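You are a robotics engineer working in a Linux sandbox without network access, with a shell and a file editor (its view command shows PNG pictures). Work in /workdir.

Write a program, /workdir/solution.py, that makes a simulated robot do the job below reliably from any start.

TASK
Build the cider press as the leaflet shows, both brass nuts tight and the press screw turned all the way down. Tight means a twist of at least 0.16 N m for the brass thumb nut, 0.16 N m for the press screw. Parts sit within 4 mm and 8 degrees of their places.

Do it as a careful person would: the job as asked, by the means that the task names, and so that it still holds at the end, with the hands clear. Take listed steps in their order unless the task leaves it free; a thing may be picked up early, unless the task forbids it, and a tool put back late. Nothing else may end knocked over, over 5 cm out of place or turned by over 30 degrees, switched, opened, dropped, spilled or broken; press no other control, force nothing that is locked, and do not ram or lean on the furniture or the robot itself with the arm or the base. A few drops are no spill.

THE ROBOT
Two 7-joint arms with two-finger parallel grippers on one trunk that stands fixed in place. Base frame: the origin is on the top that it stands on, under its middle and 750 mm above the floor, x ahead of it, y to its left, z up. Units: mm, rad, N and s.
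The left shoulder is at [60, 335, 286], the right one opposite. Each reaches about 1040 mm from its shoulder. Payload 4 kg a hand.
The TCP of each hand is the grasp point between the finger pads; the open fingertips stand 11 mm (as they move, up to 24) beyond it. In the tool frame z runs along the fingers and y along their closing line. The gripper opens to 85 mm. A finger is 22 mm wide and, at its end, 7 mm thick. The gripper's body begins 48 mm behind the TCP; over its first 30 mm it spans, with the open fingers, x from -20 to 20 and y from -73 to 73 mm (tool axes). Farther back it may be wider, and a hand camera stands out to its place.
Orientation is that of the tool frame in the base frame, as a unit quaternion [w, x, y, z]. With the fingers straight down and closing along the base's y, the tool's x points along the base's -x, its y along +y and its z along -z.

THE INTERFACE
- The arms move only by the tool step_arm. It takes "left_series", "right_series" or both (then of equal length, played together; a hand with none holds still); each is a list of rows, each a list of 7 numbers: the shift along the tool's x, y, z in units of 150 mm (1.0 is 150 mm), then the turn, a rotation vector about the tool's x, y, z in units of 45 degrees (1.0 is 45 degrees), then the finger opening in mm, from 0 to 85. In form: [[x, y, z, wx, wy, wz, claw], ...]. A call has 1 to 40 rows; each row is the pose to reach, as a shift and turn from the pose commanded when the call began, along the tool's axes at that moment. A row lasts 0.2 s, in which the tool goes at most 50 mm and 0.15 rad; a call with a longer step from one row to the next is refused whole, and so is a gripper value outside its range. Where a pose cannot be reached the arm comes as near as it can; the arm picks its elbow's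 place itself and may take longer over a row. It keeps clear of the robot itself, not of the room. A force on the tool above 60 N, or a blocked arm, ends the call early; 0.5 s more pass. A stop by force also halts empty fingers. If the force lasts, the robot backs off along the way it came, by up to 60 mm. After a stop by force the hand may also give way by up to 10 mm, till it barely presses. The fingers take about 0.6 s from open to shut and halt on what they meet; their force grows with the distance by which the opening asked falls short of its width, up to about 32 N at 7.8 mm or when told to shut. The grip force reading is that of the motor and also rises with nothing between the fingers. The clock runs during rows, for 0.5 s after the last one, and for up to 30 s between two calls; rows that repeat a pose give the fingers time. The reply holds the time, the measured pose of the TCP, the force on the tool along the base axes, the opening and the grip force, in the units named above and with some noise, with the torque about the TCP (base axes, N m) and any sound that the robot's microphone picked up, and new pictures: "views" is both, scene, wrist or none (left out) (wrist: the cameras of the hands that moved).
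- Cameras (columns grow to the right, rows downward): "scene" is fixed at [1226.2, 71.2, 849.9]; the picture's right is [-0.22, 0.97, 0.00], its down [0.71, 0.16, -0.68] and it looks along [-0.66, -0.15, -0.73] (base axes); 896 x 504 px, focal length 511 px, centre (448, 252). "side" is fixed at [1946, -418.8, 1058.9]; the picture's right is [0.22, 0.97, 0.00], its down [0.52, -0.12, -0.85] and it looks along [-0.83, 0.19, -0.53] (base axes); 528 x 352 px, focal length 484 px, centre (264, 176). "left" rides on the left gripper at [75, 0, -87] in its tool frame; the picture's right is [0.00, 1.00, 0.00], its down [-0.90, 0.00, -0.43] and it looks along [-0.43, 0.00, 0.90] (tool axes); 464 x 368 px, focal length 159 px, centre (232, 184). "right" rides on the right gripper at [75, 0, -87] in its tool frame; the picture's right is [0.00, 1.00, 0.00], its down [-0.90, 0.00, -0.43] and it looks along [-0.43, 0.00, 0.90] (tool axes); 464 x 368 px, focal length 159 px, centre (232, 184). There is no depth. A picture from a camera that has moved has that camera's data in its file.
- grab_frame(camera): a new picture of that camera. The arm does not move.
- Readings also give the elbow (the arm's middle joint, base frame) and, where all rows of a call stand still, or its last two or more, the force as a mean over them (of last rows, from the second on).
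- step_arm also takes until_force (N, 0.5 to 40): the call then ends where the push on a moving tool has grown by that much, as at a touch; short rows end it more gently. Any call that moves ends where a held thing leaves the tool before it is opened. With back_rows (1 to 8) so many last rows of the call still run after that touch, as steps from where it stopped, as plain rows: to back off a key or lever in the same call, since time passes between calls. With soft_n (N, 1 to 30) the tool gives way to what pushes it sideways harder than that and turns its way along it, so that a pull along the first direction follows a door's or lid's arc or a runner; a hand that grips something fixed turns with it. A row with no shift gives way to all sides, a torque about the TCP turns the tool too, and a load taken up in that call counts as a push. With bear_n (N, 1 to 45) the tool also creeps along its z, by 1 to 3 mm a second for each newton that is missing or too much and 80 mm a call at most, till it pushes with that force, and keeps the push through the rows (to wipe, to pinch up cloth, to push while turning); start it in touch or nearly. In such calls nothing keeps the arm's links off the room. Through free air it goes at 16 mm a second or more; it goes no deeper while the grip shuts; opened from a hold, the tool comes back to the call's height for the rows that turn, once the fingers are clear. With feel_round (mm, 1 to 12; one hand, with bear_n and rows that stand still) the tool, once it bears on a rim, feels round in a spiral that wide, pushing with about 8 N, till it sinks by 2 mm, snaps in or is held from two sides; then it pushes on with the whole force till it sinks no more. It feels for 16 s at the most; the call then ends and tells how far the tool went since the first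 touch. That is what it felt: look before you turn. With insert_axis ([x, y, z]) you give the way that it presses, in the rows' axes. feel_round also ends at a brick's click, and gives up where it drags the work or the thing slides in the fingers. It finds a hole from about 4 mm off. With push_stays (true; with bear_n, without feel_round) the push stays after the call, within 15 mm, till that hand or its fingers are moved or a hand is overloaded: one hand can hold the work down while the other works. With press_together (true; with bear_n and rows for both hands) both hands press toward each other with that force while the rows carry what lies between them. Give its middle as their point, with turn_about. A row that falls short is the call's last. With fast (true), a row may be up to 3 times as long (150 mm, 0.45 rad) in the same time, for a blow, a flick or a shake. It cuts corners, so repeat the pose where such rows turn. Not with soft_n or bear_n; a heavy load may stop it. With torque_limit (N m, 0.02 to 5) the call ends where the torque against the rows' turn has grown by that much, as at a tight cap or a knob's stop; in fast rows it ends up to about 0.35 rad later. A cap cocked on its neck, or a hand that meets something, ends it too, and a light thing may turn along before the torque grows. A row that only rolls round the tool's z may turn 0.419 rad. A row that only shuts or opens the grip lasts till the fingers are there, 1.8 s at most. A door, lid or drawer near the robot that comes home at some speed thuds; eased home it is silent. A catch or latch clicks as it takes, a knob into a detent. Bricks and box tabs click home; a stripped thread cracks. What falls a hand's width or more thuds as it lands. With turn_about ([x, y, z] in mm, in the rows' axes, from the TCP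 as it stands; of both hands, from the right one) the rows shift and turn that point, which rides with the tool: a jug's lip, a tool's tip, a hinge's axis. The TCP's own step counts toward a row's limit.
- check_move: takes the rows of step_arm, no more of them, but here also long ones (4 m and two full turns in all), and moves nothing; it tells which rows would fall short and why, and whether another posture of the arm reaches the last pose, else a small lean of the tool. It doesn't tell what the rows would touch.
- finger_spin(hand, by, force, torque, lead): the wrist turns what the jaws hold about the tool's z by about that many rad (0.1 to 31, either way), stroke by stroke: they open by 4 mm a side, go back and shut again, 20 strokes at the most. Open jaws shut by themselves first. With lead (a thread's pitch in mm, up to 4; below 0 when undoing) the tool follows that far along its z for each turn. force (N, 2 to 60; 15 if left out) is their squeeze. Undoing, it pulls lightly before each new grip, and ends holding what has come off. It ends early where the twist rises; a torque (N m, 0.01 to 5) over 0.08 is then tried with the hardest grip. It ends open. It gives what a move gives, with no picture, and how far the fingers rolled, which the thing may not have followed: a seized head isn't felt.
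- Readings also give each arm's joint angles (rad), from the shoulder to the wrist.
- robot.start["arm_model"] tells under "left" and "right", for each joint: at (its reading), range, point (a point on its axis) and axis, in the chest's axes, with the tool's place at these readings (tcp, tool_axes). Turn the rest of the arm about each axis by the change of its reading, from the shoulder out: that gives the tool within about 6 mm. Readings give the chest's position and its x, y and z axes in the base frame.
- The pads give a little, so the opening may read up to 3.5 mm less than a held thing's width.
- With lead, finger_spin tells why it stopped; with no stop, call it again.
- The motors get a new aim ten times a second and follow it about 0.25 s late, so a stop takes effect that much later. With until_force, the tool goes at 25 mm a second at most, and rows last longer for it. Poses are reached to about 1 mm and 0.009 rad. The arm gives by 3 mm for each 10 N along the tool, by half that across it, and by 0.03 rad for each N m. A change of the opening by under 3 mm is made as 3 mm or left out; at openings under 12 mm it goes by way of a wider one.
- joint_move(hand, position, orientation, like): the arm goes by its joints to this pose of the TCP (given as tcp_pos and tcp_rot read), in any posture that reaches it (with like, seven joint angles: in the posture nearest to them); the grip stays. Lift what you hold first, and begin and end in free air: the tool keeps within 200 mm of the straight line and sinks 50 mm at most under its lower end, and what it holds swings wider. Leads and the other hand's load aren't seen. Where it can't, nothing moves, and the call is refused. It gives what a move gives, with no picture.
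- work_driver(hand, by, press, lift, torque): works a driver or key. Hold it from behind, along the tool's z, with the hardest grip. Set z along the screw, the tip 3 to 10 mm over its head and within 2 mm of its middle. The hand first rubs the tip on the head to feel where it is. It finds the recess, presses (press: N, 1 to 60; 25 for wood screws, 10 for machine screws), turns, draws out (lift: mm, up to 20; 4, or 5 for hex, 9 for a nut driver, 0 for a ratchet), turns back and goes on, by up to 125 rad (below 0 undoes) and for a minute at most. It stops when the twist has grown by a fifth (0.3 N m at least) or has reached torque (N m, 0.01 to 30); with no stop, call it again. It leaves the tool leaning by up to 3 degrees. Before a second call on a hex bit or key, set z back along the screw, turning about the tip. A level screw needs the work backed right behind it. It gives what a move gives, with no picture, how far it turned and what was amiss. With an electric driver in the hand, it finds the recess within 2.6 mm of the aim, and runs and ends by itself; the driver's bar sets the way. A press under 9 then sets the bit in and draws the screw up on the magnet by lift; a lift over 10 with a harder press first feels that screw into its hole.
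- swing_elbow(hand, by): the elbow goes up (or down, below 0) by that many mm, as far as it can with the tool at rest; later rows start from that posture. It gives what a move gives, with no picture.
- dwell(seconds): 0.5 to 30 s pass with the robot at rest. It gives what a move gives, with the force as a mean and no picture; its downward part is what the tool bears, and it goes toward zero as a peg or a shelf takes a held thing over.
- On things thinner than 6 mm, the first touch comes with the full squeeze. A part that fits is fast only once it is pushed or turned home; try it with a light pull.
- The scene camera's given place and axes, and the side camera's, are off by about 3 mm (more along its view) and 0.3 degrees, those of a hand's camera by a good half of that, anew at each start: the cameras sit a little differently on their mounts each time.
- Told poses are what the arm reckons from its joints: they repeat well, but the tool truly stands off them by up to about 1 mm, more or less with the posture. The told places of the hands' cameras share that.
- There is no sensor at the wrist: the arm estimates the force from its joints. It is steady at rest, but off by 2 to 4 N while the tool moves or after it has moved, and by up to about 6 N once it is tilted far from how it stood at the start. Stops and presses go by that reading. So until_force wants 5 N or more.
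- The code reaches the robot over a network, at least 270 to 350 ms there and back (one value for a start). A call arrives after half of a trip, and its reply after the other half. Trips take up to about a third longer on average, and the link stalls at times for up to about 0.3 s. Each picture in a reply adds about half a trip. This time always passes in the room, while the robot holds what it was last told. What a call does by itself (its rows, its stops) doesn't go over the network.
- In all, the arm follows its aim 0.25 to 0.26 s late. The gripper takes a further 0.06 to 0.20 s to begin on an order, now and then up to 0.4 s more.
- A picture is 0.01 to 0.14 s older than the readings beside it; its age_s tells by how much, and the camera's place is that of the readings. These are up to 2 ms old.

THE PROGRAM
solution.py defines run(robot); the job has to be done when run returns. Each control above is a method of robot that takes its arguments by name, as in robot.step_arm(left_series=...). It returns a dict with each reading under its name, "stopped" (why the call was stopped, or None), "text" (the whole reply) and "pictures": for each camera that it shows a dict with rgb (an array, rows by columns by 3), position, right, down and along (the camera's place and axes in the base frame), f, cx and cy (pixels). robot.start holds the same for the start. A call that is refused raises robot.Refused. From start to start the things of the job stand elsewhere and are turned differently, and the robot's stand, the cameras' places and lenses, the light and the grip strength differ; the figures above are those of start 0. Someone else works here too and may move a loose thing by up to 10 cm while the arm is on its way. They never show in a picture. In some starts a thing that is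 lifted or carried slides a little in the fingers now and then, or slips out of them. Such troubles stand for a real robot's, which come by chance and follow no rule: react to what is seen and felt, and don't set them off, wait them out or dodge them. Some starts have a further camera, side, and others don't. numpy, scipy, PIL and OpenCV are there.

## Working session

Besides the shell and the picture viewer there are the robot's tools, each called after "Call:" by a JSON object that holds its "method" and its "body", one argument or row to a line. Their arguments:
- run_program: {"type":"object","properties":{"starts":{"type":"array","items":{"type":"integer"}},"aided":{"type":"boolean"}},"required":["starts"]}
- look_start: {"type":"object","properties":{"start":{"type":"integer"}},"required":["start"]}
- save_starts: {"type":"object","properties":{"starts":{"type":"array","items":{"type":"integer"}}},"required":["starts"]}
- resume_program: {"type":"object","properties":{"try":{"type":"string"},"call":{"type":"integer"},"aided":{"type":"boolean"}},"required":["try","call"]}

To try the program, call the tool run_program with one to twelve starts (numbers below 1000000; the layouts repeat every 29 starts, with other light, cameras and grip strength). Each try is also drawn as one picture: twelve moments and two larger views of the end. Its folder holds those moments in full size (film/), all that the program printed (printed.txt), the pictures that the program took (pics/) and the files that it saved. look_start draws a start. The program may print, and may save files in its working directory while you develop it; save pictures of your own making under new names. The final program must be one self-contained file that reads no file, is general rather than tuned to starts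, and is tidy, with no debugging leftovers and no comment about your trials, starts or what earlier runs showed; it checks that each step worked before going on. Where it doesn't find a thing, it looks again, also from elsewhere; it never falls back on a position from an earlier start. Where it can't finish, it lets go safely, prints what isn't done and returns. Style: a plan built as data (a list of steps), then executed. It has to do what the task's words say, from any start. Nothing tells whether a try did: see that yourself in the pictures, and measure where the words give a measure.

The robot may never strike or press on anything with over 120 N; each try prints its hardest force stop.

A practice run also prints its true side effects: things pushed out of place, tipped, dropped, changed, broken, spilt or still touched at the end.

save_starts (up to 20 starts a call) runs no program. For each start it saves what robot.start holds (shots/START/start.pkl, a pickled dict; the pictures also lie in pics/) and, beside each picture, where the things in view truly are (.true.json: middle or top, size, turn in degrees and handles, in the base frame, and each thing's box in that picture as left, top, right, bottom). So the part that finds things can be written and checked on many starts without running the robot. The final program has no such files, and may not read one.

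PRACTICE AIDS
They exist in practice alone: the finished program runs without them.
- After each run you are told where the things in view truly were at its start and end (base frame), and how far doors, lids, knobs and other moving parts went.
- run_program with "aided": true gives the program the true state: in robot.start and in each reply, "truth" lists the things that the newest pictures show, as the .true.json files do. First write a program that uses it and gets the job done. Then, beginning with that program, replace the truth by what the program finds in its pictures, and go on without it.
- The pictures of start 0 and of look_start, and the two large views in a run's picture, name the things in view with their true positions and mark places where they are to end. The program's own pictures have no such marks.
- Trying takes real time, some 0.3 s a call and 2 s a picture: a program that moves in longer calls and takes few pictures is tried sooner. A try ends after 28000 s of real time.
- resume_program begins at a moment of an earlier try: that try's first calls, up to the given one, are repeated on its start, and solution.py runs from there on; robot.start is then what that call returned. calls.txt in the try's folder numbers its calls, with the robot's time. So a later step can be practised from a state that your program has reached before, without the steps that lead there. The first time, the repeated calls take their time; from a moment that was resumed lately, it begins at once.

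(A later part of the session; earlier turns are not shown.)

```bash
cd /workdir && cat src/80_build.py
```

```text
# ---------------------------------------------------------------- building

HOVER = 10.0
TRIES, MOVES = 6, 5
PECKS = np.r_[circle(1.1, all_round(6)[[0, 3, 1, 4, 2, 5]]), circle(2.3, all_round(10))]

# Seat is the part's pose in the press, and guide the thing that it is sighted against. The other numbers are heights
# over the seat: where the way in begins, where the hand lets go, and how much higher it may come to a stop.
Place = namedtuple("Place", "title kind seat guide mouth let_go slack most_lean", defaults=(0.0, 5.0, MOST_LEAN))
# Seat is the part's pose when it is all the way down, and travel how far the thread takes it.
Tighten = namedtuple("Tighten", "title kind seat travel pitch torque")


class Builder(Worker):
    """Carries out the steps of a plan."""

    def __init__(self, robot, plan):
        super().__init__(robot)
        self.to_do = list(plan)

    @property
    def wanted(self):
        return [step.kind for step in self.to_do if isinstance(step, Place)]

    @property
    def ready_arms(self):
        return sorted(self.arms, key=lambda arm: arm is not self.arm)

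    def examine(self, kind):
        """A loose thing of this kind. Unless the rack holds it in place, it is looked at closely from two sides."""
        bench = self.bench
        kinds = next(kinds for kinds in LOOK_ALIKES if kind in kinds)
        things = [thing for thing in bench.loose if thing.kind in kinds]
        for thing in sorted(things, key=lambda thing: thing.kind is not kind):
            if bench.rack_place(thing.kind, thing.pose) is not None:
                return thing
            views = self.look_round(thing.core, 120 + kind.size / 2, ignore=thing)
            fit = best_of(locate(other, thing.core, views, bench, thing) for other in kinds if other in self.wanted)
            if fit.support < FAIR:
                bench.loose.remove(thing)
                raise Trouble(f"the {thing.kind.name} is no longer where it was", thing)
            thing.kind, thing.pose = fit.kind, fit.pose
            if fit.kind is kind:
                return thing
        raise Trouble(f"no {kind.name} was found")

    def take_hold(self, thing, transfer):
        """Comes up to the thing, makes sure that it is still there, and shuts the fingers on it."""
        self.use(transfer.arm)
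        arm = self.arm
        arm.opening = transfer.opening
        self.travel(thing.pose @ transfer.grasp @ shift(0, 0, -APPROACH))
        if self.bench.rack_place(thing.kind, thing.pose) is None:
            fit = refit(thing.kind, thing.pose, [self.look()], self.bench, thing)
            if fit.support < FAINT:
                raise Trouble(f"the {thing.kind.name} is no longer where it was")
            thing.pose = fit.pose
        hand = thing.pose @ transfer.grasp
        arm.creep(hand @ shift(0, 0, 10 - APPROACH), hand)
        arm.grip(0)
        if not -4 < arm.width - transfer.width < (7 if thing.kind is SCREW else 3):
            arm.grip(transfer.opening)
            raise Trouble(f"the fingers did not shut on the {thing.kind.name} as they should")

    def pick_up(self, thing, transfer):
        try:
            self.take_hold(thing, transfer)
        except Trouble:
            self.bench.lost.append(thing)
            raise
        finally:
            self.bench.loose.remove(thing)
        arm = self.arm
        off = untwist(inverse(arm.pose) @ thing.pose @ transfer.grasp) * (1, 0, 1, 0, 1, 0)
        arm.load = Load(thing.kind, twist(off) @ inverse(transfer.grasp), arm.width, thing.pose)
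        arm.creep(shift(0, 0, APPROACH) @ arm.aim)

    def see_load(self, view):
        """Finds how the part now sits in the fingers. The long parts may turn there, and the hoop sags."""
        arm, kind = self.arm, self.arm.load.kind
        pads = arm.pose @ shift(0, 0, fingertip(arm.load.width) - 8)
        play = (1.5, 0.3, 1e-2, 0.03 if kind is HOOP else 1e-3, 0.02, 0.03 if kind in (HOOP, BEAM) else 1e-3)
        fit = best_of(refine(kind, arm.held.pose, [view], play, pivot=pads, reaches=reaches)
                      for reaches in (REACHES, (7, 5) + REACHES))
        if fit.support > FAINT:
            arm.load = arm.load._replace(pose=inverse(arm.pose) @ fit.pose)

    def see_guide(self, kind, view):
        """How far what the part goes onto stands from where it was taken to be."""
        bench, arm = self.bench, self.arm
        if kind is BASE:
            sighted = fit_sieve([view], bench.press, arm.mount, 5)
            return sighted[0] @ inverse(bench.press) if sighted else np.eye(4)
        guide = next(thing for thing in bench.seated if thing.kind is kind)
        fit = refine(kind, guide.pose, [view], LEVEL_PLAY, bench.screens(guide) + [arm.held])
        return fit.pose @ inverse(guide.pose) if fit.support > FAINT else np.eye(4)

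    def work_in(self, goal, low_enough):
        """Lowers the part to its goal; where it meets a rim, tries a little to each side.
        Tells whether it got there."""
        arm = self.arm
        hand = goal @ inverse(arm.load.pose)
        offset, lowest = np.zeros(3), np.inf
        arm.creep(shift(0, 0, arm.aim[2, 3] - hand[2, 3] - 3) @ hand)
        while True:
            arm.feel(shift(offset - 6 * Z) @ hand)
            height = arm.pose[2, 3] - hand[2, 3]
            if height < low_enough:
                return True
            if height < lowest - 2.5:
                lowest, offsets = height, iter(offset + PECKS)
            backed_off = shift(offset + (height + 4) * Z) @ hand
            offset = next(offsets, None)
            if offset is None:
                return False
            arm.run_through(arm.path([backed_off, shift(offset + (height + 4) * Z) @ hand], 4.0))

    def let_go(self):
        arm = self.arm
        width, arm.load = arm.load.width, None
        arm.grip(width + LET_GO_BY)
        arm.creep(arm.aim @ shift(0, 0, -APPROACH))

    def set_down(self, goal):
        """Puts the part down on the bench."""
        arm = self.arm
        self.travel(shift(0, 0, APPROACH) @ goal @ inverse(arm.load.pose))
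        self.see_load(self.look())
        self.work_in(goal, 10.0)
        self.bench.loose.insert(0, Thing(arm.load.kind, goal))
        self.let_go()

    def drag(self, thing, arm, hand, step):
        """Slides the thing along under the shut fingertips."""
        self.use(arm)
        arm.opening = 0.0
        self.travel(shift(0, 0, APPROACH) @ hand)
        arm.feel(shift(0, 0, -5) @ hand)
        arm.run_through(arm.path([step @ arm.aim], 6.0), bear_n=8)
        thing.pose = step @ thing.pose
        arm.creep(shift(0, 0, APPROACH) @ arm.aim)

    def move_aside(self, thing, plan_finish):
        """Brings a thing that lies awkwardly to where it is easier to take."""
        transfer = plan_regrasp(thing, plan_finish, self.bench, self.ready_arms)
        if transfer:
            self.pick_up(thing, transfer)
            self.set_down(transfer.goal)
            return
        drag = plan_drag(thing, self.bench, self.ready_arms)
        if not drag:
            self.bench.loose.sort(key=lambda other: other is thing)
            raise Trouble(f"there is no way to take the {thing.kind.name}")
        self.drag(thing, *drag)

    def fetch(self, step):
        """Picks up a part so that it can go on its seat, and gives the goal there."""
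        def plan_finish(thing, bench):
            goals = shift(0, 0, step.let_go) @ bench.press @ step.seat @ step.kind.fits
            return plan_transfer(thing, goals, bench, self.ready_arms, step.most_lean, step.mouth - step.let_go + HOVER)

        for _ in range(MOVES):
            thing = self.examine(step.kind)
            transfer = plan_finish(thing, self.bench)
            if transfer:
                self.pick_up(thing, transfer)
                return transfer.goal
            self.move_aside(thing, plan_finish)
        raise Trouble(f"the {step.kind.name} could not be stood upright")

    def see_seated(self, thing, views, rises=(0,)):
        """The best fit of a part on its seat or this far above it, however it is turned."""
        screens = self.bench.screens(thing)
        spins = (0, 20 * DEG, -20 * DEG) if thing.kind is SCREW else (0,)
        play = (1.5, 1.5, 1e-3 if len(views) == 1 else 2, 0.01, 0.01, 0.1)
        return best_of(refine(thing.kind, shift(0, 0, rise) @ thing.pose @ turn(Z * spin), views, play, screens)
                       for rise in rises for spin in spins)

    def is_seated(self, thing):
        """Whether the pictures show the part on its seat: from where the hand is, else from two more sides."""
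        def agrees(fit):
            return fit.support > FAIR and np.linalg.norm(carry(fit.pose, thing.kind.core) - thing.core) < 4

        views = [self.look()]
        if agrees(self.see_seated(thing, views)):
            return True
        for _ in range(2):
            views.append(self.look_at(thing.top, 150, views, ignore=thing))
        return agrees(self.see_seated(thing, views, np.arange(0, 25, 4)))

    def place(self, step):
        """Fetches a part and puts it on its seat."""
        goal = self.fetch(step)
        arm, bench = self.arm, self.bench
        self.travel(shift(0, 0, step.mouth - step.let_go + HOVER) @ goal @ inverse(arm.load.pose))
        view = self.look()
        self.see_load(view)
        if not self.work_in(self.see_guide(step.guide, view) @ goal, step.slack):
            raise Trouble(f"the {step.kind.name} does not go in")
        thing = Thing(step.kind, shift(0, 0, -step.let_go) @ goal)
        bench.seated.append(thing)
        try:
            self.let_go()
            if not self.is_seated(thing):
                raise Trouble(f"the {step.kind.name} is not on its seat")
        except Trouble:
            bench.lost.append(bench.seated.pop())
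            raise

    def tighten(self, step):
        """Turns a part down its thread until it resists with the torque asked."""
        bench = self.bench
        seat = bench.press @ step.seat
        thing = min((thing for thing in bench.seated if thing.kind is step.kind),
                    key=lambda thing: np.linalg.norm(thing.pose[:3, 3] - seat[:3, 3]))
        transfer = plan_transfer(thing, thing.pose @ step.kind.twins, bench, self.ready_arms, 0.0)
        if not transfer:
            raise Trouble(f"there is no way to take the {step.kind.name}")
        self.take_hold(thing, transfer)
        arm = self.arm
        arm.feel(shift(0, 0, -4) @ arm.aim, 6)
        start = arm.pose[2, 3]
        while True:
            arm.follow(self.robot.finger_spin(hand=arm.side, by=31, force=15, torque=step.torque, lead=step.pitch))
            if arm.reply["stopped"] or start - arm.pose[2, 3] > step.travel + 5:
                break
        outcome, arm.opening = arm.reply["stopped"], arm.width
        arm.creep(shift(0, 0, APPROACH) @ arm.aim)
        if "torque" not in (outcome or ""):
            raise Trouble(f"the {step.kind.name} did not get tight")
        thing.pose = frame(thing.pose[:3, :3], seat[:3, 3])
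        if not self.is_seated(thing):
            raise Trouble(f"the {step.kind.name} is not all the way down")

    def back_out(self):
        """Lifts the hand clear, and puts down what it holds where that came from."""
        arm = self.arm
        with contextlib.suppress(Trouble):
            arm.play(arm.path([arm.raised(arm.aim, arm.aim[2, 3] + APPROACH)], 8.0), until_force=25)
        if arm.is_tangled():
            self.park()
        if arm.load:
            self.set_down(arm.load.origin)

    def attempt(self, title, *actions):
        """Does the actions; on trouble, tells of it. Gives whether all went well."""
        try:
            for action in actions:
                action()
        except (Trouble, self.robot.Refused) as trouble:
            print(f"{title}: {trouble}")
            if isinstance(trouble, Trouble) and trouble.lost:
                self.bench.lost.append(trouble.lost)
            return False
        return True

    def carry_out(self, step):
        """Tries a step several times, looking round anew in between. Tells whether it was done."""
        action = functools.partial(self.place if isinstance(step, Place) else self.tighten, step)
        return self.attempt(step.title, action) or any(
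            self.attempt(step.title, self.back_out, lambda: self.survey(self.wanted), action) for _ in range(TRIES - 1))

    def build(self):
        if not self.attempt("take stock", lambda: self.survey(self.wanted, self.get_bearings())):
            return
        while self.to_do and self.carry_out(self.to_do[0]):
            self.to_do.pop(0)
        if self.to_do:
            self.attempt("let go", self.back_out)
        self.attempt("take the hand away", self.park)


def make_plan():
    """The leaflet's steps. The ring of staves is closed last on the side of the rack."""
    plan = []
    for number, slot in enumerate((0, 11, 1, 10, 2, 9, 3, 8, 5, 6, 4, 7), 1):
        seat = turn(Z * SLOT_ANGLES[slot]) @ shift(SLOT_RADIUS, 0, SLOT_FLOOR)
        plan.append(Place(f"set stave {number}", STAVE, seat, BASE, mouth=88, slack=9))
    plan += [Place("put the hoop over the posts", HOOP, shift(0, 0, HOOP_SEAT), BASE, mouth=89, let_go=20, slack=1),
             Place("put the plunger in", PLUNGER, shift(0, 0, SIEVE_TOP), BASE, mouth=73),
             Place("put the cap on the plunger", CAP, shift(0, 0, 120), PLUNGER, mouth=10),
             Place("put the beam on the posts", BEAM, shift(0, 0, BEAM_SEAT), HOOP, mouth=30)]
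    for number, post in enumerate(POST_PLACES, 1):
        plan += [Place(f"put nut {number} on", NUT, shift(*post, 172.5), BEAM, mouth=8.5, slack=4.5, most_lean=0),
                 Tighten(f"tighten nut {number}", NUT, shift(*post, 165), travel=9, pitch=1.25, torque=0.3)]
    return plan + [Place("put the screw into the beam", SCREW, shift(0, 0, 145), BEAM, mouth=24, slack=6),
                   Tighten("turn the screw down", SCREW, shift(0, 0, 137), travel=9, pitch=1.5, torque=0.3)]


def run(robot):
    builder = Builder(robot, make_plan())
    builder.build()
    print("Not done: " + "; ".join(step.title for step in builder.to_do) if builder.to_do else "The press is built.")
```

```bash
cd /workdir && cat src/10_geometry.py src/20_kit.py
```

```text
import contextlib
import copy
import functools
import itertools
from collections import namedtuple

import cv2
import numpy as np
from scipy import ndimage, optimize
from scipy.spatial.transform import Rotation


class Trouble(Exception):
    """A step did not work out. Lost is the part that is in doubt since, as it was last known."""

    def __init__(self, message, lost=None):
        super().__init__(message)
        self.lost = lost


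class NoOutlook(Trouble):
    """No hand camera can be brought to see a place."""


# ---------------------------------------------------------------- geometry
# Poses are 4 x 4 matrices; lengths are in mm, angles in rad.

X, Y, Z = np.eye(3)
DEG = np.pi / 180


def frame(axes=None, origin=(0, 0, 0)):
    pose = np.eye(4)
    if axes is not None:
        pose[:3, :3] = axes
    pose[:3, 3] = origin
    return pose


def shift(*offset):
    return frame(None, np.ravel(offset))


def turn(vector):
    return frame(Rotation.from_rotvec(vector).as_matrix())


def spot(point, yaw=0.0):
    return shift(point) @ turn(Z * yaw)


def twist(values):
    """The pose of a shift and a rotation vector, given as six numbers."""
    return shift(values[:3]) @ turn(values[3:])


def untwist(pose):
    return np.r_[pose[:3, 3], Rotation.from_matrix(pose[:3, :3]).as_rotvec()]


def inverse(pose):
    return frame(pose[:3, :3].T, -pose[:3, :3].T @ pose[:3, 3])


def carry(pose, points):
    return np.asarray(points, float) @ pose[:3, :3].T + pose[:3, 3]


def carry_each(poses, points):
    """The points as each of the poses carries them."""
    return points @ np.swapaxes(poses[..., :3, :3], -1, -2) + poses[..., None, :3, 3]


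def unit(vectors):
    return vectors / (np.linalg.norm(vectors, axis=-1, keepdims=True) + 1e-12)


def angle_between(a, b):
    return np.arccos(np.clip((unit(a) * unit(b)).sum(-1), -1, 1))


def swing(a, b):
    """The shortest turn that takes direction a to direction b."""
    return turn(unit(np.cross(a, b)) * angle_between(a, b))


def heading(vector):
    return np.arctan2(vector[1], vector[0])


def all_round(count):
    return np.arange(count) * 2 * np.pi / count


def circle(radius, angles, z=0.0):
    angles = np.asarray(angles, float)
    return np.stack([radius * np.cos(angles), radius * np.sin(angles), np.full_like(angles, z)], -1)


def pointing_down(yaw):
    """Fingers straight down, the camera's side of the hand toward yaw."""
    return turn(Z * yaw) @ turn(X * np.pi)


def spaced(low, high, step):
    """The middles of even pieces of about this size."""
    count = max(1, int(round((high - low) / step)))
    return low + (np.arange(count) + 0.5) * (high - low) / count


def plane_grid(xs, ys):
    return np.stack(np.meshgrid(xs, ys, [0.0], indexing="ij"), -1)[:, :, 0]


def slab_span(start, way, low, high):
    """Where rays enter and leave the layer between two values of a coordinate."""
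    way = np.where(np.abs(way) < 1e-9, 1e-9, way)
    a, b = (low - start) / way, (high - start) / way
    return np.minimum(a, b), np.maximum(a, b)


class Block:
    """A box along the axes of its owner."""

    def __init__(self, x, y, z):
        self.low, self.high = np.sort(np.array([x, y, z], float)).T
        self.middle, self.half = (self.low + self.high) / 2, (self.high - self.low) / 2

    def within(self, other, gap):
        return np.all(np.abs(self.middle - other.middle) < self.half + other.half + gap)

    def distance(self, points):
        out = np.abs(points - self.middle) - self.half
        return np.linalg.norm(np.maximum(out, 0), axis=-1) + np.minimum(out.max(-1), 0)

    def hides(self, points, eye, margin):
        enter, leave = slab_span(points, eye - points, self.low - margin, self.high + margin)
        return np.maximum(enter.max(1), 0) < np.minimum(leave.min(1), 1)

    def edges(self, eye, step):
        """Points on the edges, and the edges' directions there."""
        for axis in range(3):
            run = spaced(self.low[axis], self.high[axis], step)
            for corner in itertools.product((-1, 1), repeat=2):
                points = np.tile(self.middle + np.insert(corner, axis, 0) * self.half, (len(run), 1))
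                points[:, axis] = run
                yield points, np.tile(np.eye(3)[axis], (len(run), 1))

    def skin(self, step):
        ticks = [np.linspace(a, b, int((b - a) / step) + 2) for a, b in zip(self.low, self.high)]
        points = np.stack(np.meshgrid(*ticks), -1).reshape(-1, 3)
        return points[self.distance(points) > -1e-6]


class Round(Block):
    """A cylinder along the z axis of its owner, bored through if bore is given."""

    def __init__(self, radius, z, at=(0, 0), bore=0.0):
        super().__init__((at[0] - radius, at[0] + radius), (at[1] - radius, at[1] + radius), z)
        self.radius, self.bore, self.z = radius, bore, z
        self.foot = np.array([at[0], at[1], 0.0])

    def distance(self, points):
        local = points - self.foot
        out = np.hypot(local[..., 0], local[..., 1])
        side = np.maximum(out - self.radius, self.bore - out) if self.bore else out - self.radius
        end = np.maximum(self.z[0] - local[..., 2], local[..., 2] - self.z[1])
        return np.hypot(np.maximum(side, 0), np.maximum(end, 0)) + np.minimum(np.maximum(side, end), 0)

    def hides(self, points, eye, margin):
        start, way = points - self.foot, eye - points
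        square = (way[:, :2] ** 2).sum(1) + 1e-9
        nearest = -(start[:, :2] * way[:, :2]).sum(1) / square
        miss = (start[:, :2] ** 2).sum(1) - nearest ** 2 * square
        outer, inner = (np.sqrt(np.maximum(r ** 2 - miss, 0) / square)
                        for r in (self.radius + margin, max(self.bore - margin, 0) if self.bore else 0))
        enter, leave = slab_span(start[:, 2], way[:, 2], self.z[0] - margin, self.z[1] + margin)
        enter = np.maximum(np.maximum(enter, nearest - outer), 0)
        leave = np.minimum(np.minimum(leave, nearest + outer), 1)
        return (enter < leave) & ((enter < nearest - inner) | (leave > nearest + inner))

    def edges(self, eye, step):
        """Points on the rims and on the two outlines seen from the eye, and the directions there."""
        for radius, z in itertools.product(filter(None, (self.radius, self.bore)), self.z):
            angles = spaced(0, 2 * np.pi, min(step / radius, 0.5))
            yield self.foot + circle(radius, angles, z), circle(1, angles + np.pi / 2)
        toward = eye - self.foot
        if np.hypot(*toward[:2]) > self.radius:
            run = spaced(*self.z, step)[:, None] * Z
            for side in (-1, 1):
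                angle = heading(toward) + side * np.arccos(self.radius / np.hypot(*toward[:2]))
                yield self.foot + circle(self.radius, angle) + run, np.tile(Z, (len(run), 1))

    def skin(self, step):
        heights = np.linspace(*self.z, int((self.z[1] - self.z[0]) / step) + 2)
        rings = [(self.radius, z) for z in heights]
        rings += itertools.product(spaced(self.bore, self.radius, step), self.z)
        return self.foot + np.concatenate([circle(r, spaced(0, 2 * np.pi, min(step / r, 1)), z) for r, z in rings])


def distance_to(solids, points):
    return np.min([solid.distance(points) for solid in solids], 0)


def hidden_by(solids, points, eye, margin):
    return np.any([solid.hides(points, eye, margin) for solid in solids], 0)


def bounds_of(solids):
    return Block(*zip(np.min([solid.low for solid in solids], 0), np.max([solid.high for solid in solids], 0)))


def skin_of(solids, step):
    return np.concatenate([solid.skin(step) for solid in solids])


# ---------------------------------------------------------------- the hand

CAMERA_PLACE = np.array([75.0, 0.0, -87.0])
PAD_HALF_WIDTH, PAD_THICKNESS = 11.0, 13.5
WRIST_SOLIDS = [Round(40, (-150, -92)), Round(46, (-330, -150)), Block((-58, -30), (-19, 19), (-119, -82)),
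                Block((38, 101), (-21, 21), (-122, -79)), Block((35, 72), (-46, 46), (-180, -148))]


def fingertip(width):
    """How far the fingertips stand beyond the TCP at this opening."""
    return np.sqrt(57.15 ** 2 - (width / 2 - 6) ** 2) - 33.0


def finger_solids(width):
    gap, tip, span = width / 2, fingertip(width), 65 + 8 * width / 85
    solids = [Block((-19.5, 19.5), (-span, span), (-95, -46))]
    for side in (-1, 1):
        pad = (side * gap, side * (gap + PAD_THICKNESS))
        solids += [Block((-PAD_HALF_WIDTH, PAD_HALF_WIDTH), pad, (tip - 38, tip)),
                   Block((-14.5, 14.5), (side * gap, side * (gap + 31)), (tip - 52, tip - 36)),
                   Block((-19.5, 19.5), (side * 0.8 * gap, side * min(span, gap + 42)), (-47, tip - 50))]
    return solids


@functools.lru_cache
def hand_skin(width):
    """Points on the hand, each with the room to keep round it as a fourth number."""
    wrist, fingers = skin_of(WRIST_SOLIDS, 13), skin_of(finger_solids(width), 5.5)
    return np.r_[np.insert(wrist, 3, 5.0, 1), np.insert(fingers, 3, 0.0, 1)]


# ---------------------------------------------------------------- the kit
# The press's frame lies on the table under the middle of the sieve plate, with x through
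# the two posts and the spout toward -y. A loose part's frame lies in the middle of its foot.

BOARD_TOP, SIEVE_TOP, HOOP_SEAT, BEAM_SEAT, POST_TOP = 9.0, 42.0, 92.0, 151.0, 181.0
SLOT_ANGLES = all_round(12) + 15 * DEG
SLOT_RADIUS, SLOT_FLOOR = 53.0, 27.0
SIEVE_HOLES = np.concatenate([circle(radius, SLOT_ANGLES, SIEVE_TOP) for radius in (18, 34)])
POST_PLACES = ((-86.0, 0.0), (86.0, 0.0))
STAND_PLACE = (-165.0, -70.0)
RACK_COLUMNS = (-239, -281, -323, -365)
RACK_PLACES = [shift(x, y, BOARD_TOP) for x in RACK_COLUMNS for y in (-80, -20, 40)]

BOARD = Block((-400, 400), (-156, 134), (-50, BOARD_TOP))
TRAY = [Block((-110, 110), (-42, 42), (9, 29)), Block((-76, 76), (-76, 76), (9, 29)),
        Block((-14, 14), (-100, -76), (9, 29)), Round(67, (9, SIEVE_TOP))]
TRAY += [Round(36, (9, 29), at) for at in itertools.product((-74, 74), (-41, 41))]
POSTS = [Round(radius, z, at) for at in POST_PLACES
         for radius, z in ((8, (22, HOOP_SEAT)), (6, (HOOP_SEAT, BEAM_SEAT)), (4, (BEAM_SEAT, POST_TOP)))]
STAND = [Round(15.5, (9, 36), STAND_PLACE, bore=6.75)]
RAILS = [Block((x + 5.5 * side, x + 11 * side), (-110, 70), (9, 30)) for x in RACK_COLUMNS for side in (-1, 1)]

BARE_BOARD = plane_grid(np.arange(-390, 391, 15), np.arange(-145, 126, 15)).reshape(-1, 3) + BOARD_TOP * Z
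BARE_BOARD = BARE_BOARD[distance_to(TRAY + RAILS, BARE_BOARD) > 12]

# The fingers come down the z axis of a hold's pose and shut along its y. They touch on a line of half length
# span, or as far to its sides as girth, and their tips go past its middle by depth. Cost tells how much worse
# than the best hold it is.
Hold = namedtuple("Hold", "pose span depth width cost girth", defaults=(0.0,))
PITH_DEPTH = 2.3


class Kind:
    """A sort of thing. Core is the height of its bulk. Twins are the turns that leave it the same, fits those in
    which its seat takes it. Lies are the tilts, each with a spin about its own axis (degrees), that it may rest in;
    at the last tilt it is laid on its side."""

    def __init__(self, name, colour, solids, core=0.0, twins=(np.eye(4),), holds=(), lies=((0, 0),), fits=None):
        self.name, self.colour, self.solids, self.holds = name, colour, solids, holds
        self.core, self.twins, self.fits = core * Z, np.array(twins), np.array(fits or twins)
        self.bounds = bounds_of(solids)
        self.size = np.linalg.norm(self.bounds.half)
        self.skin = skin_of(solids, 6)
        outward = [distance_to(solids, self.skin + axis) - distance_to(solids, self.skin - axis) for axis in (X, Y, Z)]
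        self.pith = self.skin - PITH_DEPTH * np.clip(np.transpose(outward), -1, 1)
        poses = [turn(Y * tilt * DEG) @ turn(Z * spin * DEG) @ shift(-self.core) for tilt, spin in lies]
        self.attitudes = [attitude for pose in poses for attitude in self.facing_all_ways(pose)]
        self.on_side = [shift(0, 0, -carry(pose, self.skin)[:, 2].min()) @ pose
                        for pose, (tilt, _) in zip(poses, lies) if tilt == lies[-1][0]]

    def facing_all_ways(self, pose):
        reach = np.linalg.norm(carry(pose, self.skin)[:, :2], axis=1).max()
        poses = []
        for yaw in all_round(12 * int(np.ceil(reach / 22))):
            turned = turn(Z * yaw) @ pose
            if all(np.abs(turned @ self.twins - other).max((1, 2)).min() > 0.01 for other in poses):
                poses.append(turned)
        return poses


def spun(count, flip_height=None):
    """Even turns about z; with flip_height, the same again upside down."""
    flips = [np.eye(4)] + ([shift(0, 0, flip_height) @ turn(X * np.pi)] if flip_height else [])
    return [flip @ turn(Z * angle) for flip in flips for angle in all_round(count)]


DISC_LIES = [(tilt, 0) for tilt in (180, 0, 15, 30, 45, 60, 90)]
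FACE_ON = turn(-X * 90 * DEG)
STAVE = Kind("stave", "oak", [Block((-5, 5), (-11, 11), (0, 88))], 44, spun(2, 88),
             [Hold(spot(78 * Z, 90 * DEG), 9, 12, 10, 0), Hold(spot(79 * Z), 8, 9, 22, 0.3)]
             + [Hold(spot(z * Z, yaw), 3, 14, width, 1 + (80 - z) / 50, 3)
                for z in (44, 60, 72, 81) for yaw, width in ((90 * DEG, 10), (0, 22))],
             [(0, 0), (90, 0), (90, 90)])
HOOP = Kind("hoop", "dark",
            [Round(66, (0, 16), bore=61)] + [Round(13.25, (0, 16), at, bore=6.45) for at in POST_PLACES]
            + [Block((63 * side, 76 * side), (-7.75, 7.75), (0, 16)) for side in (-1, 1)], 8, spun(2, 16),
            [Hold(spot(circle(63.5, angle, 8), angle + side * 90 * DEG), 7, 5, 6, abs(angle - 90 * DEG) / 3)
             for angle in np.arange(45, 136, 15) * DEG for side in (-1, 1)])
PLUNGER = Kind("plunger", "oak", [Round(45, (0, 12.5)), Round(15, (12.5, 78)), Round(6.5, (78, 88))], 12, spun(24),
               [Hold(spot(68 * Z), 9, 11, 30, 0), Hold(spot(48 * Z), 9, 11, 30, 0.5)], [(0, 0), (10, 0), (111, 0)])
CAP = Kind("cap", "warm", [Round(16, (0, 16))], 8, spun(24),
           [Hold(spot(8 * Z), 7, 5.5, 32, 0), Hold(spot(8 * Z) @ FACE_ON, 4, 5, 16, 1)], DISC_LIES[1:])
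BEAM = Kind("beam", "red",
            [Round(17, (0, 18), bore=7.75)] + [Round(12.75, (0, 14), at, bore=4.25) for at in POST_PLACES]
            + [Block((12 * side, 80 * side), (-10.75, 10.75), (0, 14)) for side in (-1, 1)], 9, spun(2),
            [Hold(spot(9 * Z), 8, 6.5, 34, 0)] + [Hold(spot((31, 0, 7), yaw), 6, 4.5, 21.5, 0.5) for yaw in (0, np.pi)])
NUT = Kind("nut", "warm", [Round(15, (4.5, 15.5), bore=4), Round(8, (0, 4.5), bore=4)], 10, spun(24),
           [Hold(spot(10 * Z), 5, 6.5, 28.5, 0), Hold(spot(10 * Z) @ turn(X * np.pi), 5, 4, 28.5, 0.2),
            Hold(spot(7.75 * Z) @ FACE_ON, 4, 5, 15.5, 1)], DISC_LIES)
SCREW = Kind("screw", "dark",
             [Round(21, (46, 64))] + [Round(8, (46, 64), at[:2]) for at in circle(19, all_round(6))]
             + [Round(9.5, (32, 46)), Round(5, (0, 32))], 53, spun(6),
             [Hold(spot(55 * Z), 8, 9, 49, 0), Hold(spot(55 * Z, 90 * DEG), 8, 9, 54.5, 0.1)]
             + [Hold(shift(0, 19, 55) @ FACE_ON @ turn(Z * yaw), 4, 5, 18, 0.7) for yaw in (0, np.pi)],
             [(0, 0), (180, 0), (110, 30), (68, 30), (90, 30)], spun(24))

BASE = Kind("base", "red", TRAY + POSTS)
RACK = Kind("rack", None, RAILS + STAND)
LEAFLET_LEAN = turn(-X * 29.5 * DEG)
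LEAFLET = Kind("leaflet", "pale", [Block((-210, 210), (0, 2), (0, 302))])
BACKDROP = Kind("backdrop", None, [Block((-450, 450), (0, 60), (0, 302))])
```

```bash
cd /workdir && cat src/30_vision.py src/50_bench.py
```

```text
# ---------------------------------------------------------------- seeing

def ramp(values, low, high):
    return np.clip((values - low) / (high - low), 0, 1)


def in_sight(points, eye, screens):
    """Which of the points none of these things hides from the eye."""
    free = np.ones(len(points), bool)
    for screen in screens:
        into = inverse(screen.pose)
        local, local_eye = carry(into, points), carry(into, eye)
        behind = free & screen.kind.bounds.hides(local, local_eye, 0.5)
        if behind.any():
            free[behind] = ~hidden_by(screen.kind.solids, local[behind], local_eye, 0.5)
    return free


class View:
    """A picture with its camera. Press is the pose of the press, as far as it is known,
    and hand the pose and opening of the gripper that the camera rides on."""

    def __init__(self, picture, press=None, hand=None, mount=np.eye(4)):
        axes = np.array([picture[name] for name in ("right", "down", "along")]).T
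        self.told = frame(Rotation.from_matrix(axes).as_matrix(), picture["position"])
        self.pose = self.told @ mount
        self.focal, self.middle = picture["f"], np.array([picture["cx"], picture["cy"]]) - 0.5
        self.rgb = np.asarray(picture["rgb"], np.uint8)
        self.press, self.hand = press, hand
        self.layers = {}

    @property
    def eye(self):
        return self.pose[:3, 3]

    def project(self, points, pose=None):
        local = carry(inverse(self.pose if pose is None else pose), points)
        return self.middle + self.focal * local[..., :2] / np.maximum(local[..., 2:], 1)

    def mm_per_pixel(self, point):
        return max((point - self.eye) @ self.pose[:3, 2], 20) / self.focal

    def coarser(self, point, mm_per_pixel):
        """The same view with pixels at least this large at the point."""
        shrink = min(1.0, self.mm_per_pixel(point) / mm_per_pixel)
        small = copy.copy(self)
        small.rgb = cv2.resize(self.rgb, None, fx=shrink, fy=shrink, interpolation=cv2.INTER_AREA)
        small.focal, small.middle, small.layers = self.focal * shrink, (self.middle + 0.5) * shrink - 0.5, {}
        return small

    def sees(self, points, screens=()):
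        """Which points are in the picture, and hidden neither by the hand nor by one of these things."""
        pixels = self.project(points)
        seen = np.all((pixels > 2) & (pixels < np.array(self.rgb.shape[1::-1]) - 3), -1)
        if self.hand:
            into = inverse(self.hand[0])
            seen[seen] = ~hidden_by(finger_solids(self.hand[1]), carry(into, points[seen]), carry(into, self.eye), 1.0)
        seen[seen] = in_sight(points[seen], self.eye, screens)
        return seen

    def layer(self, name):
        if name not in self.layers:
            self.layers[name] = np.asarray(LAYERS[name](self), np.float32)
        return self.layers[name]

    def sample(self, name, pixels):
        flat = np.asarray(pixels, np.float32).reshape(-1, 2)
        image = self.layer(name)
        grid = np.resize(flat, (len(flat) // 1024 + 1, 1024, 2))
        values = cv2.remap(image, grid, None, cv2.INTER_LINEAR)
        return values.reshape((-1,) + image.shape[2:])[:len(flat)].reshape(pixels.shape[:-1] + image.shape[2:])


def smooth_layer(view):
    return cv2.GaussianBlur(view.rgb.astype(np.float32), (0, 0), 0.6)


def red_layer(view):
    r, g, b = cv2.split(view.layer("smooth"))
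    return ramp((r - g - 1.5 * np.maximum(g - b, 0)) / (r + 30), 0.05, 0.25)


def dark_layer(view):
    r, g, b = cv2.split(view.layer("smooth"))
    return ramp(np.maximum(r, g), 115, 50) * ramp((r - b) / (r + 40), 0.35, 0.2)


def warm_layer(view):
    r, g, b = cv2.split(view.layer("smooth"))
    return ramp((r - b) / (r + 15), 0.3, 0.65) * (1 - view.layer("red"))


def oak_layer(view):
    """Oak is redder for its brightness than the pine board in the same picture."""
    board = carry(view.press, BARE_BOARD)
    pine = view.sample("smooth", view.project(board[view.sees(board)]))
    if len(pine) < 20:
        return view.layer("warm")
    pine = np.median(pine[pine[:, 1] >= np.median(pine[:, 1])], 0)
    r, g, b = cv2.split(view.layer("smooth") / (pine + 1))
    return ramp(3.5 * r - 4.4 * g + b, 0.18, 0.3) * ramp(b / (r + 0.05), 1.2, 1.0) * (1 - view.layer("red"))


def pale_layer(view):
    return np.log(np.maximum(view.layer("smooth")[..., 2], 50) / 50)


def grain_layer(view):
    """The direction of edges as a doubled angle, of unit length where they are clear."""
    across, down = (cv2.Scharr(view.layer("smooth"), -1, *order, scale=1 / 32) for order in ((1, 0), (0, 1)))
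    xx, yy, xy = (across ** 2).sum(-1), (down ** 2).sum(-1), (across * down).sum(-1)
    floor = 5 + 0.03 * view.layer("smooth").max(-1)
    return np.dstack([xx - yy, 2 * xy]) / (xx + yy + floor ** 2)[..., None]


LAYERS = {"smooth": smooth_layer, "red": red_layer, "dark": dark_layer, "warm": warm_layer, "oak": oak_layer,
          "pale": pale_layer, "grain": grain_layer}


def find_sieve_holes(view, press, reach):
    """Which of the sieve's holes are seen, and at which pixels; they may be off by reach (mm)."""
    scale = view.mm_per_pixel(carry(press, SIEVE_TOP * Z))
    size = max(0.9, 1.2 / scale)
    spots = ndimage.gaussian_laplace(np.log(view.rgb.mean(-1) + 20), size) * size ** 2
    view.layers["spots"] = np.clip(spots, -0.05, 0.05).astype(np.float32)
    ticks = np.arange(-reach, reach + 0.1, 0.75)
    offsets = np.stack(np.meshgrid(ticks, ticks, [0.0]), -1).reshape(-1, 1, 3)
    trials = np.concatenate([carry(press, carry(turn(Z * yaw), SIEVE_HOLES) + offsets)
                             for yaw in np.arange(-reach, reach + 0.1, 1.5) * 0.7 * DEG])
    holes = trials[view.sample("spots", view.project(trials)).sum(1).argmax()]
    seen, found = [], []
    for index in np.flatnonzero(view.sees(holes)):
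        column, row = np.round(view.project(holes[index])).astype(int)
        down, across = np.unravel_index(spots[row - 1:row + 2, column - 1:column + 2].argmax(), (3, 3))
        around = spots[row + down - 2:row + down + 1, column + across - 2:column + across + 1]
        if around.shape == (3, 3) and around[1, 1] >= max(around.max(), 0.012):
            seen.append(index)
            found.append([column + across - 1 + peak_offset(*around[1]), row + down - 1 + peak_offset(*around[:, 1])])
    return np.array(seen, int), np.reshape(found, (-1, 2))


def peak_offset(before, at, after):
    return np.clip((after - before) / 2 / np.maximum(2 * at - before - after, 1e-9), -1, 1)


def fit_sieve(views, press, mount, reach, mount_play=1e-3):
    """The press's pose and the camera's error on its mount, from the sieve's holes; None if too few fit."""
    sightings = [(view, *find_sieve_holes(view, press, reach)) for view in views]
    sightings = [sighting for sighting in sightings if len(sighting[1]) >= 10]
    if len(sightings) < 0.7 * len(views):
        return None

    def poses(values):
        return press @ shift(*values[:2], 0) @ turn(Z * values[2]), mount @ twist(values[3:])

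    def misses(values):
        new_press, new_mount = poses(values)
        pixels = [view.project(carry(new_press, SIEVE_HOLES[seen]), view.told @ new_mount) - found
                  for view, seen, found in sightings]
        return np.r_[np.concatenate(pixels).ravel(), values[3:] / mount_play / np.repeat([4.0, 0.008], 3)]

    fit = optimize.least_squares(misses, np.zeros(9), loss="soft_l1", f_scale=0.25, x_scale="jac")
    return poses(fit.x) if np.percentile(np.abs(fit.fun), 75) < 0.45 else None


Outline = namedtuple("Outline", "points normals inward")


def contour(kind, eye, step):
    """The edges of a part that the eye sees, all in the part's frame: points, directions, and the side
    on which the part lies (1 to the right as the eye sees it, -1 to the left, 0 on both)."""
    edges = [map(np.concatenate, zip(*solid.edges(eye, step))) for solid in kind.solids]
    points, ways = map(np.concatenate, zip(*edges))
    sight = unit(eye - points)
    keep = np.sum([solid.distance(points) < 0.05 for solid in kind.solids], 0) == 1
    keep &= np.abs((sight * ways).sum(1)) < 0.97
    keep[keep] = ~hidden_by(kind.solids, points[keep], eye, -0.2)
    points, ways, right = points[keep], ways[keep], unit(np.cross(ways, sight)[keep])
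    beside = np.r_[points + 1.2 * right, points - 1.2 * right]
    covered = hidden_by(kind.solids, eye + 3 * (beside - eye), eye, 0).reshape(2, -1).astype(int)
    return points, ways, covered[0] - covered[1]


def edge_pixels(view, poses, points, ways):
    """Where the points of edges show in the picture, and the normals to the right of the edges there."""
    pixels, ahead = (view.project(carry_each(poses, along)) for along in (points, points + 0.1 * ways))
    return pixels, unit(ahead - pixels)[..., ::-1] * (-1, 1)


def outline(kind, pose, view, screens=()):
    """The edges that the view should show."""
    step = max(2.0, 2.2 * view.mm_per_pixel(carry(pose, kind.bounds.middle)))
    points, ways, inward = contour(kind, carry(inverse(pose), view.eye), step)
    seen = view.sees(carry(pose, points), screens)
    return Outline(points[seen], edge_pixels(view, pose, points[seen], ways[seen])[1], inward[seen])


def edge_clarity(view, pixels, normals, inward, colour):
    """How clearly edges with these normals show at these pixels."""
    doubled = np.stack([normals[..., 0] ** 2 - normals[..., 1] ** 2, 2 * normals[..., 0] * normals[..., 1]], -1)
    along = np.maximum((view.sample("grain", pixels) * doubled).sum(-1), 0)
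    inside, outside = (view.sample(colour, pixels + side * inward[..., None] * normals) for side in (1.5, -1.5))
    return along * np.where(inward, ramp(inside - outside, -0.6, 0.3), 0.5)


@functools.cache
def sketches(kind):
    """Directions all round a part, and its contour from each: equally many points of one end, of the other end
    and of its sides."""
    heights = spaced(-1, 1, 0.01)
    sights = circle(1, 2.39996 * np.arange(len(heights))) * np.sqrt(1 - heights ** 2)[:, None] + np.outer(heights, Z)
    axis, contours = kind.bounds.half.argmax(), []
    for sight in sights:
        points, ways, inward = contour(kind, kind.core + 220 * sight, 2.0)
        end = np.sign(points - kind.core)[:, axis] * (np.abs(ways[:, axis]) < 0.7)
        groups = [np.flatnonzero((end == which) | (which not in end)) for which in (-1, 1, 0)]
        chosen = np.concatenate([group[spaced(0, len(group), len(group) / 30).astype(int)] for group in groups])
        contours.append((points[chosen], ways[chosen], inward[chosen]))
    return sights, *map(np.array, zip(*contours))


def likeness(kind, poses, views, stride=1):
    """For each of the poses, how clearly the views show both ends and the sides of the part, in its colour."""
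    sights, points, ways, inward = sketches(kind)
    shares = np.full((len(poses), 3), 0.03)
    for view, first in itertools.product(views, range(0, len(poses), 2000)):
        some = poses[first:first + 2000]
        toward = np.einsum("ni,nij->nj", view.eye - carry_each(some, kind.core[None])[:, 0], some[:, :3, :3])
        sketch = (toward @ sights.T).argmax(1), slice(stride // 2, None, stride)
        pixels, normals = edge_pixels(view, some, points[sketch], ways[sketch])
        colour = view.sample(kind.colour, pixels + 1.5 * inward[sketch][..., None] * normals)
        clarity = edge_clarity(view, pixels, normals, inward[sketch], kind.colour) * (0.2 + 0.8 * colour)
        shares[first:first + 2000] += clarity.reshape(len(some), 3, -1).mean(-1) / len(views)
    return np.cbrt(shares.prod(1))


def match_edges(view, pixels, edges, colour, reach):
    """How far along each normal the best edge lies, and how clear it is."""
    steps = np.arange(-reach - 0.5, reach + 0.6, 0.5)
    track = pixels[:, None] + steps[:, None] * edges.normals[:, None]
    ahead, behind = (view.sample("smooth", track + side * edges.normals[:, None]) for side in (0.7, -0.7))
    strength = np.linalg.norm(ahead - behind, axis=-1)
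    clear = edge_clarity(view, track, edges.normals[:, None], edges.inward[:, None], colour)
    peak = (strength[:, 1:-1] >= strength[:, :-2]) & (strength[:, 1:-1] >= strength[:, 2:])
    merit = peak * (clear * np.sqrt(strength) * np.exp(-0.8 * (steps / reach) ** 2))[:, 1:-1]
    rows, best = np.arange(len(pixels)), merit.argmax(1) + 1
    offsets = steps[best] + 0.5 * peak_offset(*(strength[rows, best + k] for k in (-1, 0, 1)))
    return offsets, clear[rows, best] * (merit.max(1) > 0)


Fit = namedtuple("Fit", "kind pose support")
REACHES = (4, 3, 2, 1.5, 1.5)


def best_of(fits):
    return max(fits, key=lambda fit: fit.support)


def refine(kind, pose, views, play, screens=(), pivot=None, reaches=REACHES):
    """Moves the part's model until its edges lie on those of the pictures. Play is how far it may be off
    along and about the axes of the pivot. Support is the share of its edges that are then borne out."""
    pivot = spot(carry(pose, kind.core), heading(pose[:3, 0])) if pivot is None else pivot
    hung, moved, support = inverse(pivot) @ pose, np.zeros(6), 0.0
    firmness = np.diag(np.r_[1 / np.square(play), 1 / 0.3 ** 2])
    for reach in reaches:
        slopes, offsets, clears = [], [], []
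        for view in views:
            edges = outline(kind, pose, view, screens)
            if len(edges.points) < 6:
                continue
            points = carry(pose, edges.points)
            pixels = view.project(points)
            offset, clear = match_edges(view, pixels, edges, kind.colour, reach)
            pull = np.stack([((view.project(points + 0.01 * axis) - pixels) * edges.normals).sum(1) / 0.01
                             for axis in pivot[:3, :3].T], 1)
            slopes.append(np.c_[pull, np.cross(carry(inverse(pivot), points) - moved[:3], pull), edges.inward])
            offsets.append(offset)
            clears.append(clear)
        if not slopes:
            return Fit(kind, pose, 0.0)
        slopes, offsets, clears = map(np.concatenate, (slopes, offsets, clears))
        step = np.zeros(7)
        for tolerance in np.geomspace(reach, 0.25 * reach, 5):
            weights = clears / (1 + ((offsets - slopes @ step) / tolerance) ** 2) ** 2
            step = np.linalg.solve(slopes.T * weights @ slopes + firmness,
                                   slopes.T * weights @ offsets - firmness @ np.r_[moved, 0])
        moved = moved + step[:6]
        pose = pivot @ twist(moved) @ hung
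        support = ramp(clears, 0.05, 0.4) @ np.exp(-((offsets - slopes @ step) / 0.7) ** 2) / (len(clears) + 15)
    return Fit(kind, pose, support)


# ---------------------------------------------------------------- the bench

class Thing:
    def __init__(self, kind, pose):
        self.kind, self.pose = kind, pose

    @property
    def middle(self):
        return carry(self.pose, self.kind.bounds.middle)

    @property
    def core(self):
        return carry(self.pose, self.kind.core)

    @property
    def top(self):
        return np.r_[self.core[:2], carry(self.pose, self.kind.skin)[:, 2].max()]


class Bench:
    """What is known to stand where."""

    def __init__(self):
        self.press = None
        self.leaflet = None
        self.cloth = None
        self.loose = []
        self.seated = []
        self.lost = []

    def obstacles(self):
        """Each thing with the doubt about its place. Until the leaflet is found, all behind the board is shut."""
        leaflet = self.leaflet or Thing(BACKDROP, self.press @ shift(0, BOARD.high[1] + 15, 0) @ LEAFLET_LEAN)
        fixed = [Thing(BASE, self.press), Thing(RACK, self.press)] + self.seated
        loose = self.loose + [self.cloth] * bool(self.cloth)
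        return [(thing, 0.0) for thing in fixed] + [(thing, 2.5) for thing in loose] + [(leaflet, 6.0)]

    def imagine(self, thing, pose):
        """The loose thing and the bench as they would be with the thing at this pose."""
        moved, after = Thing(thing.kind, pose), copy.copy(self)
        after.loose = [moved if other is thing else other for other in self.loose]
        return moved, after

    def above_ground(self, points):
        """The distance of points from the table and the board."""
        return np.minimum(points[..., 2], BOARD.distance(carry(inverse(self.press), points)))

    def room(self, body, ignore=None, enough=20.0):
        """The least distance between the body's points and anything on the bench."""
        body = body[body[:, 2] - body[:, 3] < 300]
        return self.room_beside(body, ignore, np.min(self.above_ground(body[:, :3]) - body[:, 3], initial=enough))

    def room_beside(self, body, ignore, least):
        """The same as room, the ground left out."""
        points, keep = body[:, :3], body[:, 3]
        for thing, doubt in self.obstacles():
            radius = thing.kind.size + doubt + max(least, 0)
            near = np.square(points - thing.middle).sum(1) < np.square(radius + keep)
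            if thing is not ignore and near.any():
                local = carry(inverse(thing.pose), points[near])
                least = min(least, (distance_to(thing.kind.solids, local) - keep[near]).min() - doubt)
        return least

    def relief(self, middle, step, half, ignore):
        """The heights of all that stands round the middle, on a grid along the axes of that pose."""
        ticks = np.arange(-half, half + 1) * step
        ground = carry(middle, plane_grid(ticks, ticks))
        heights = np.where(self.above_ground(ground + 5 * Z) < 0, BOARD_TOP, 0).astype(np.float32)
        skins = [carry(thing.pose, thing.kind.skin) for thing in self.screens(ignore)]
        points = carry(inverse(middle), np.concatenate(skins))
        cells = np.round(points[:, :2] / step).astype(int) + half
        inside = np.all((cells >= 0) & (cells <= 2 * half), 1)
        np.maximum.at(heights, tuple(cells[inside].T), points[inside, 2])
        return ndimage.grey_closing(heights, size=(int(7 / step) + 1,) * 2)

    def rack_place(self, kind, pose):
        """The pose squared up between the rack's rails, if it is that of a stave standing there; else None."""
        local = inverse(self.press) @ pose
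        x, y, z = carry(local, kind.core)
        column = min(RACK_COLUMNS, key=lambda column: abs(column - x))
        if kind is STAVE and abs(x - column) < 7 and -110 < y < 70 and 45 < z < 62 and abs(local[2, 2]) > 0.95:
            return self.press @ shift(column, y, BOARD_TOP)
        return None

    def screens(self, ignore=None):
        """What may stand between a camera and a part."""
        return [thing for thing, _ in self.obstacles() if thing is not ignore and thing.kind is not BACKDROP]
```

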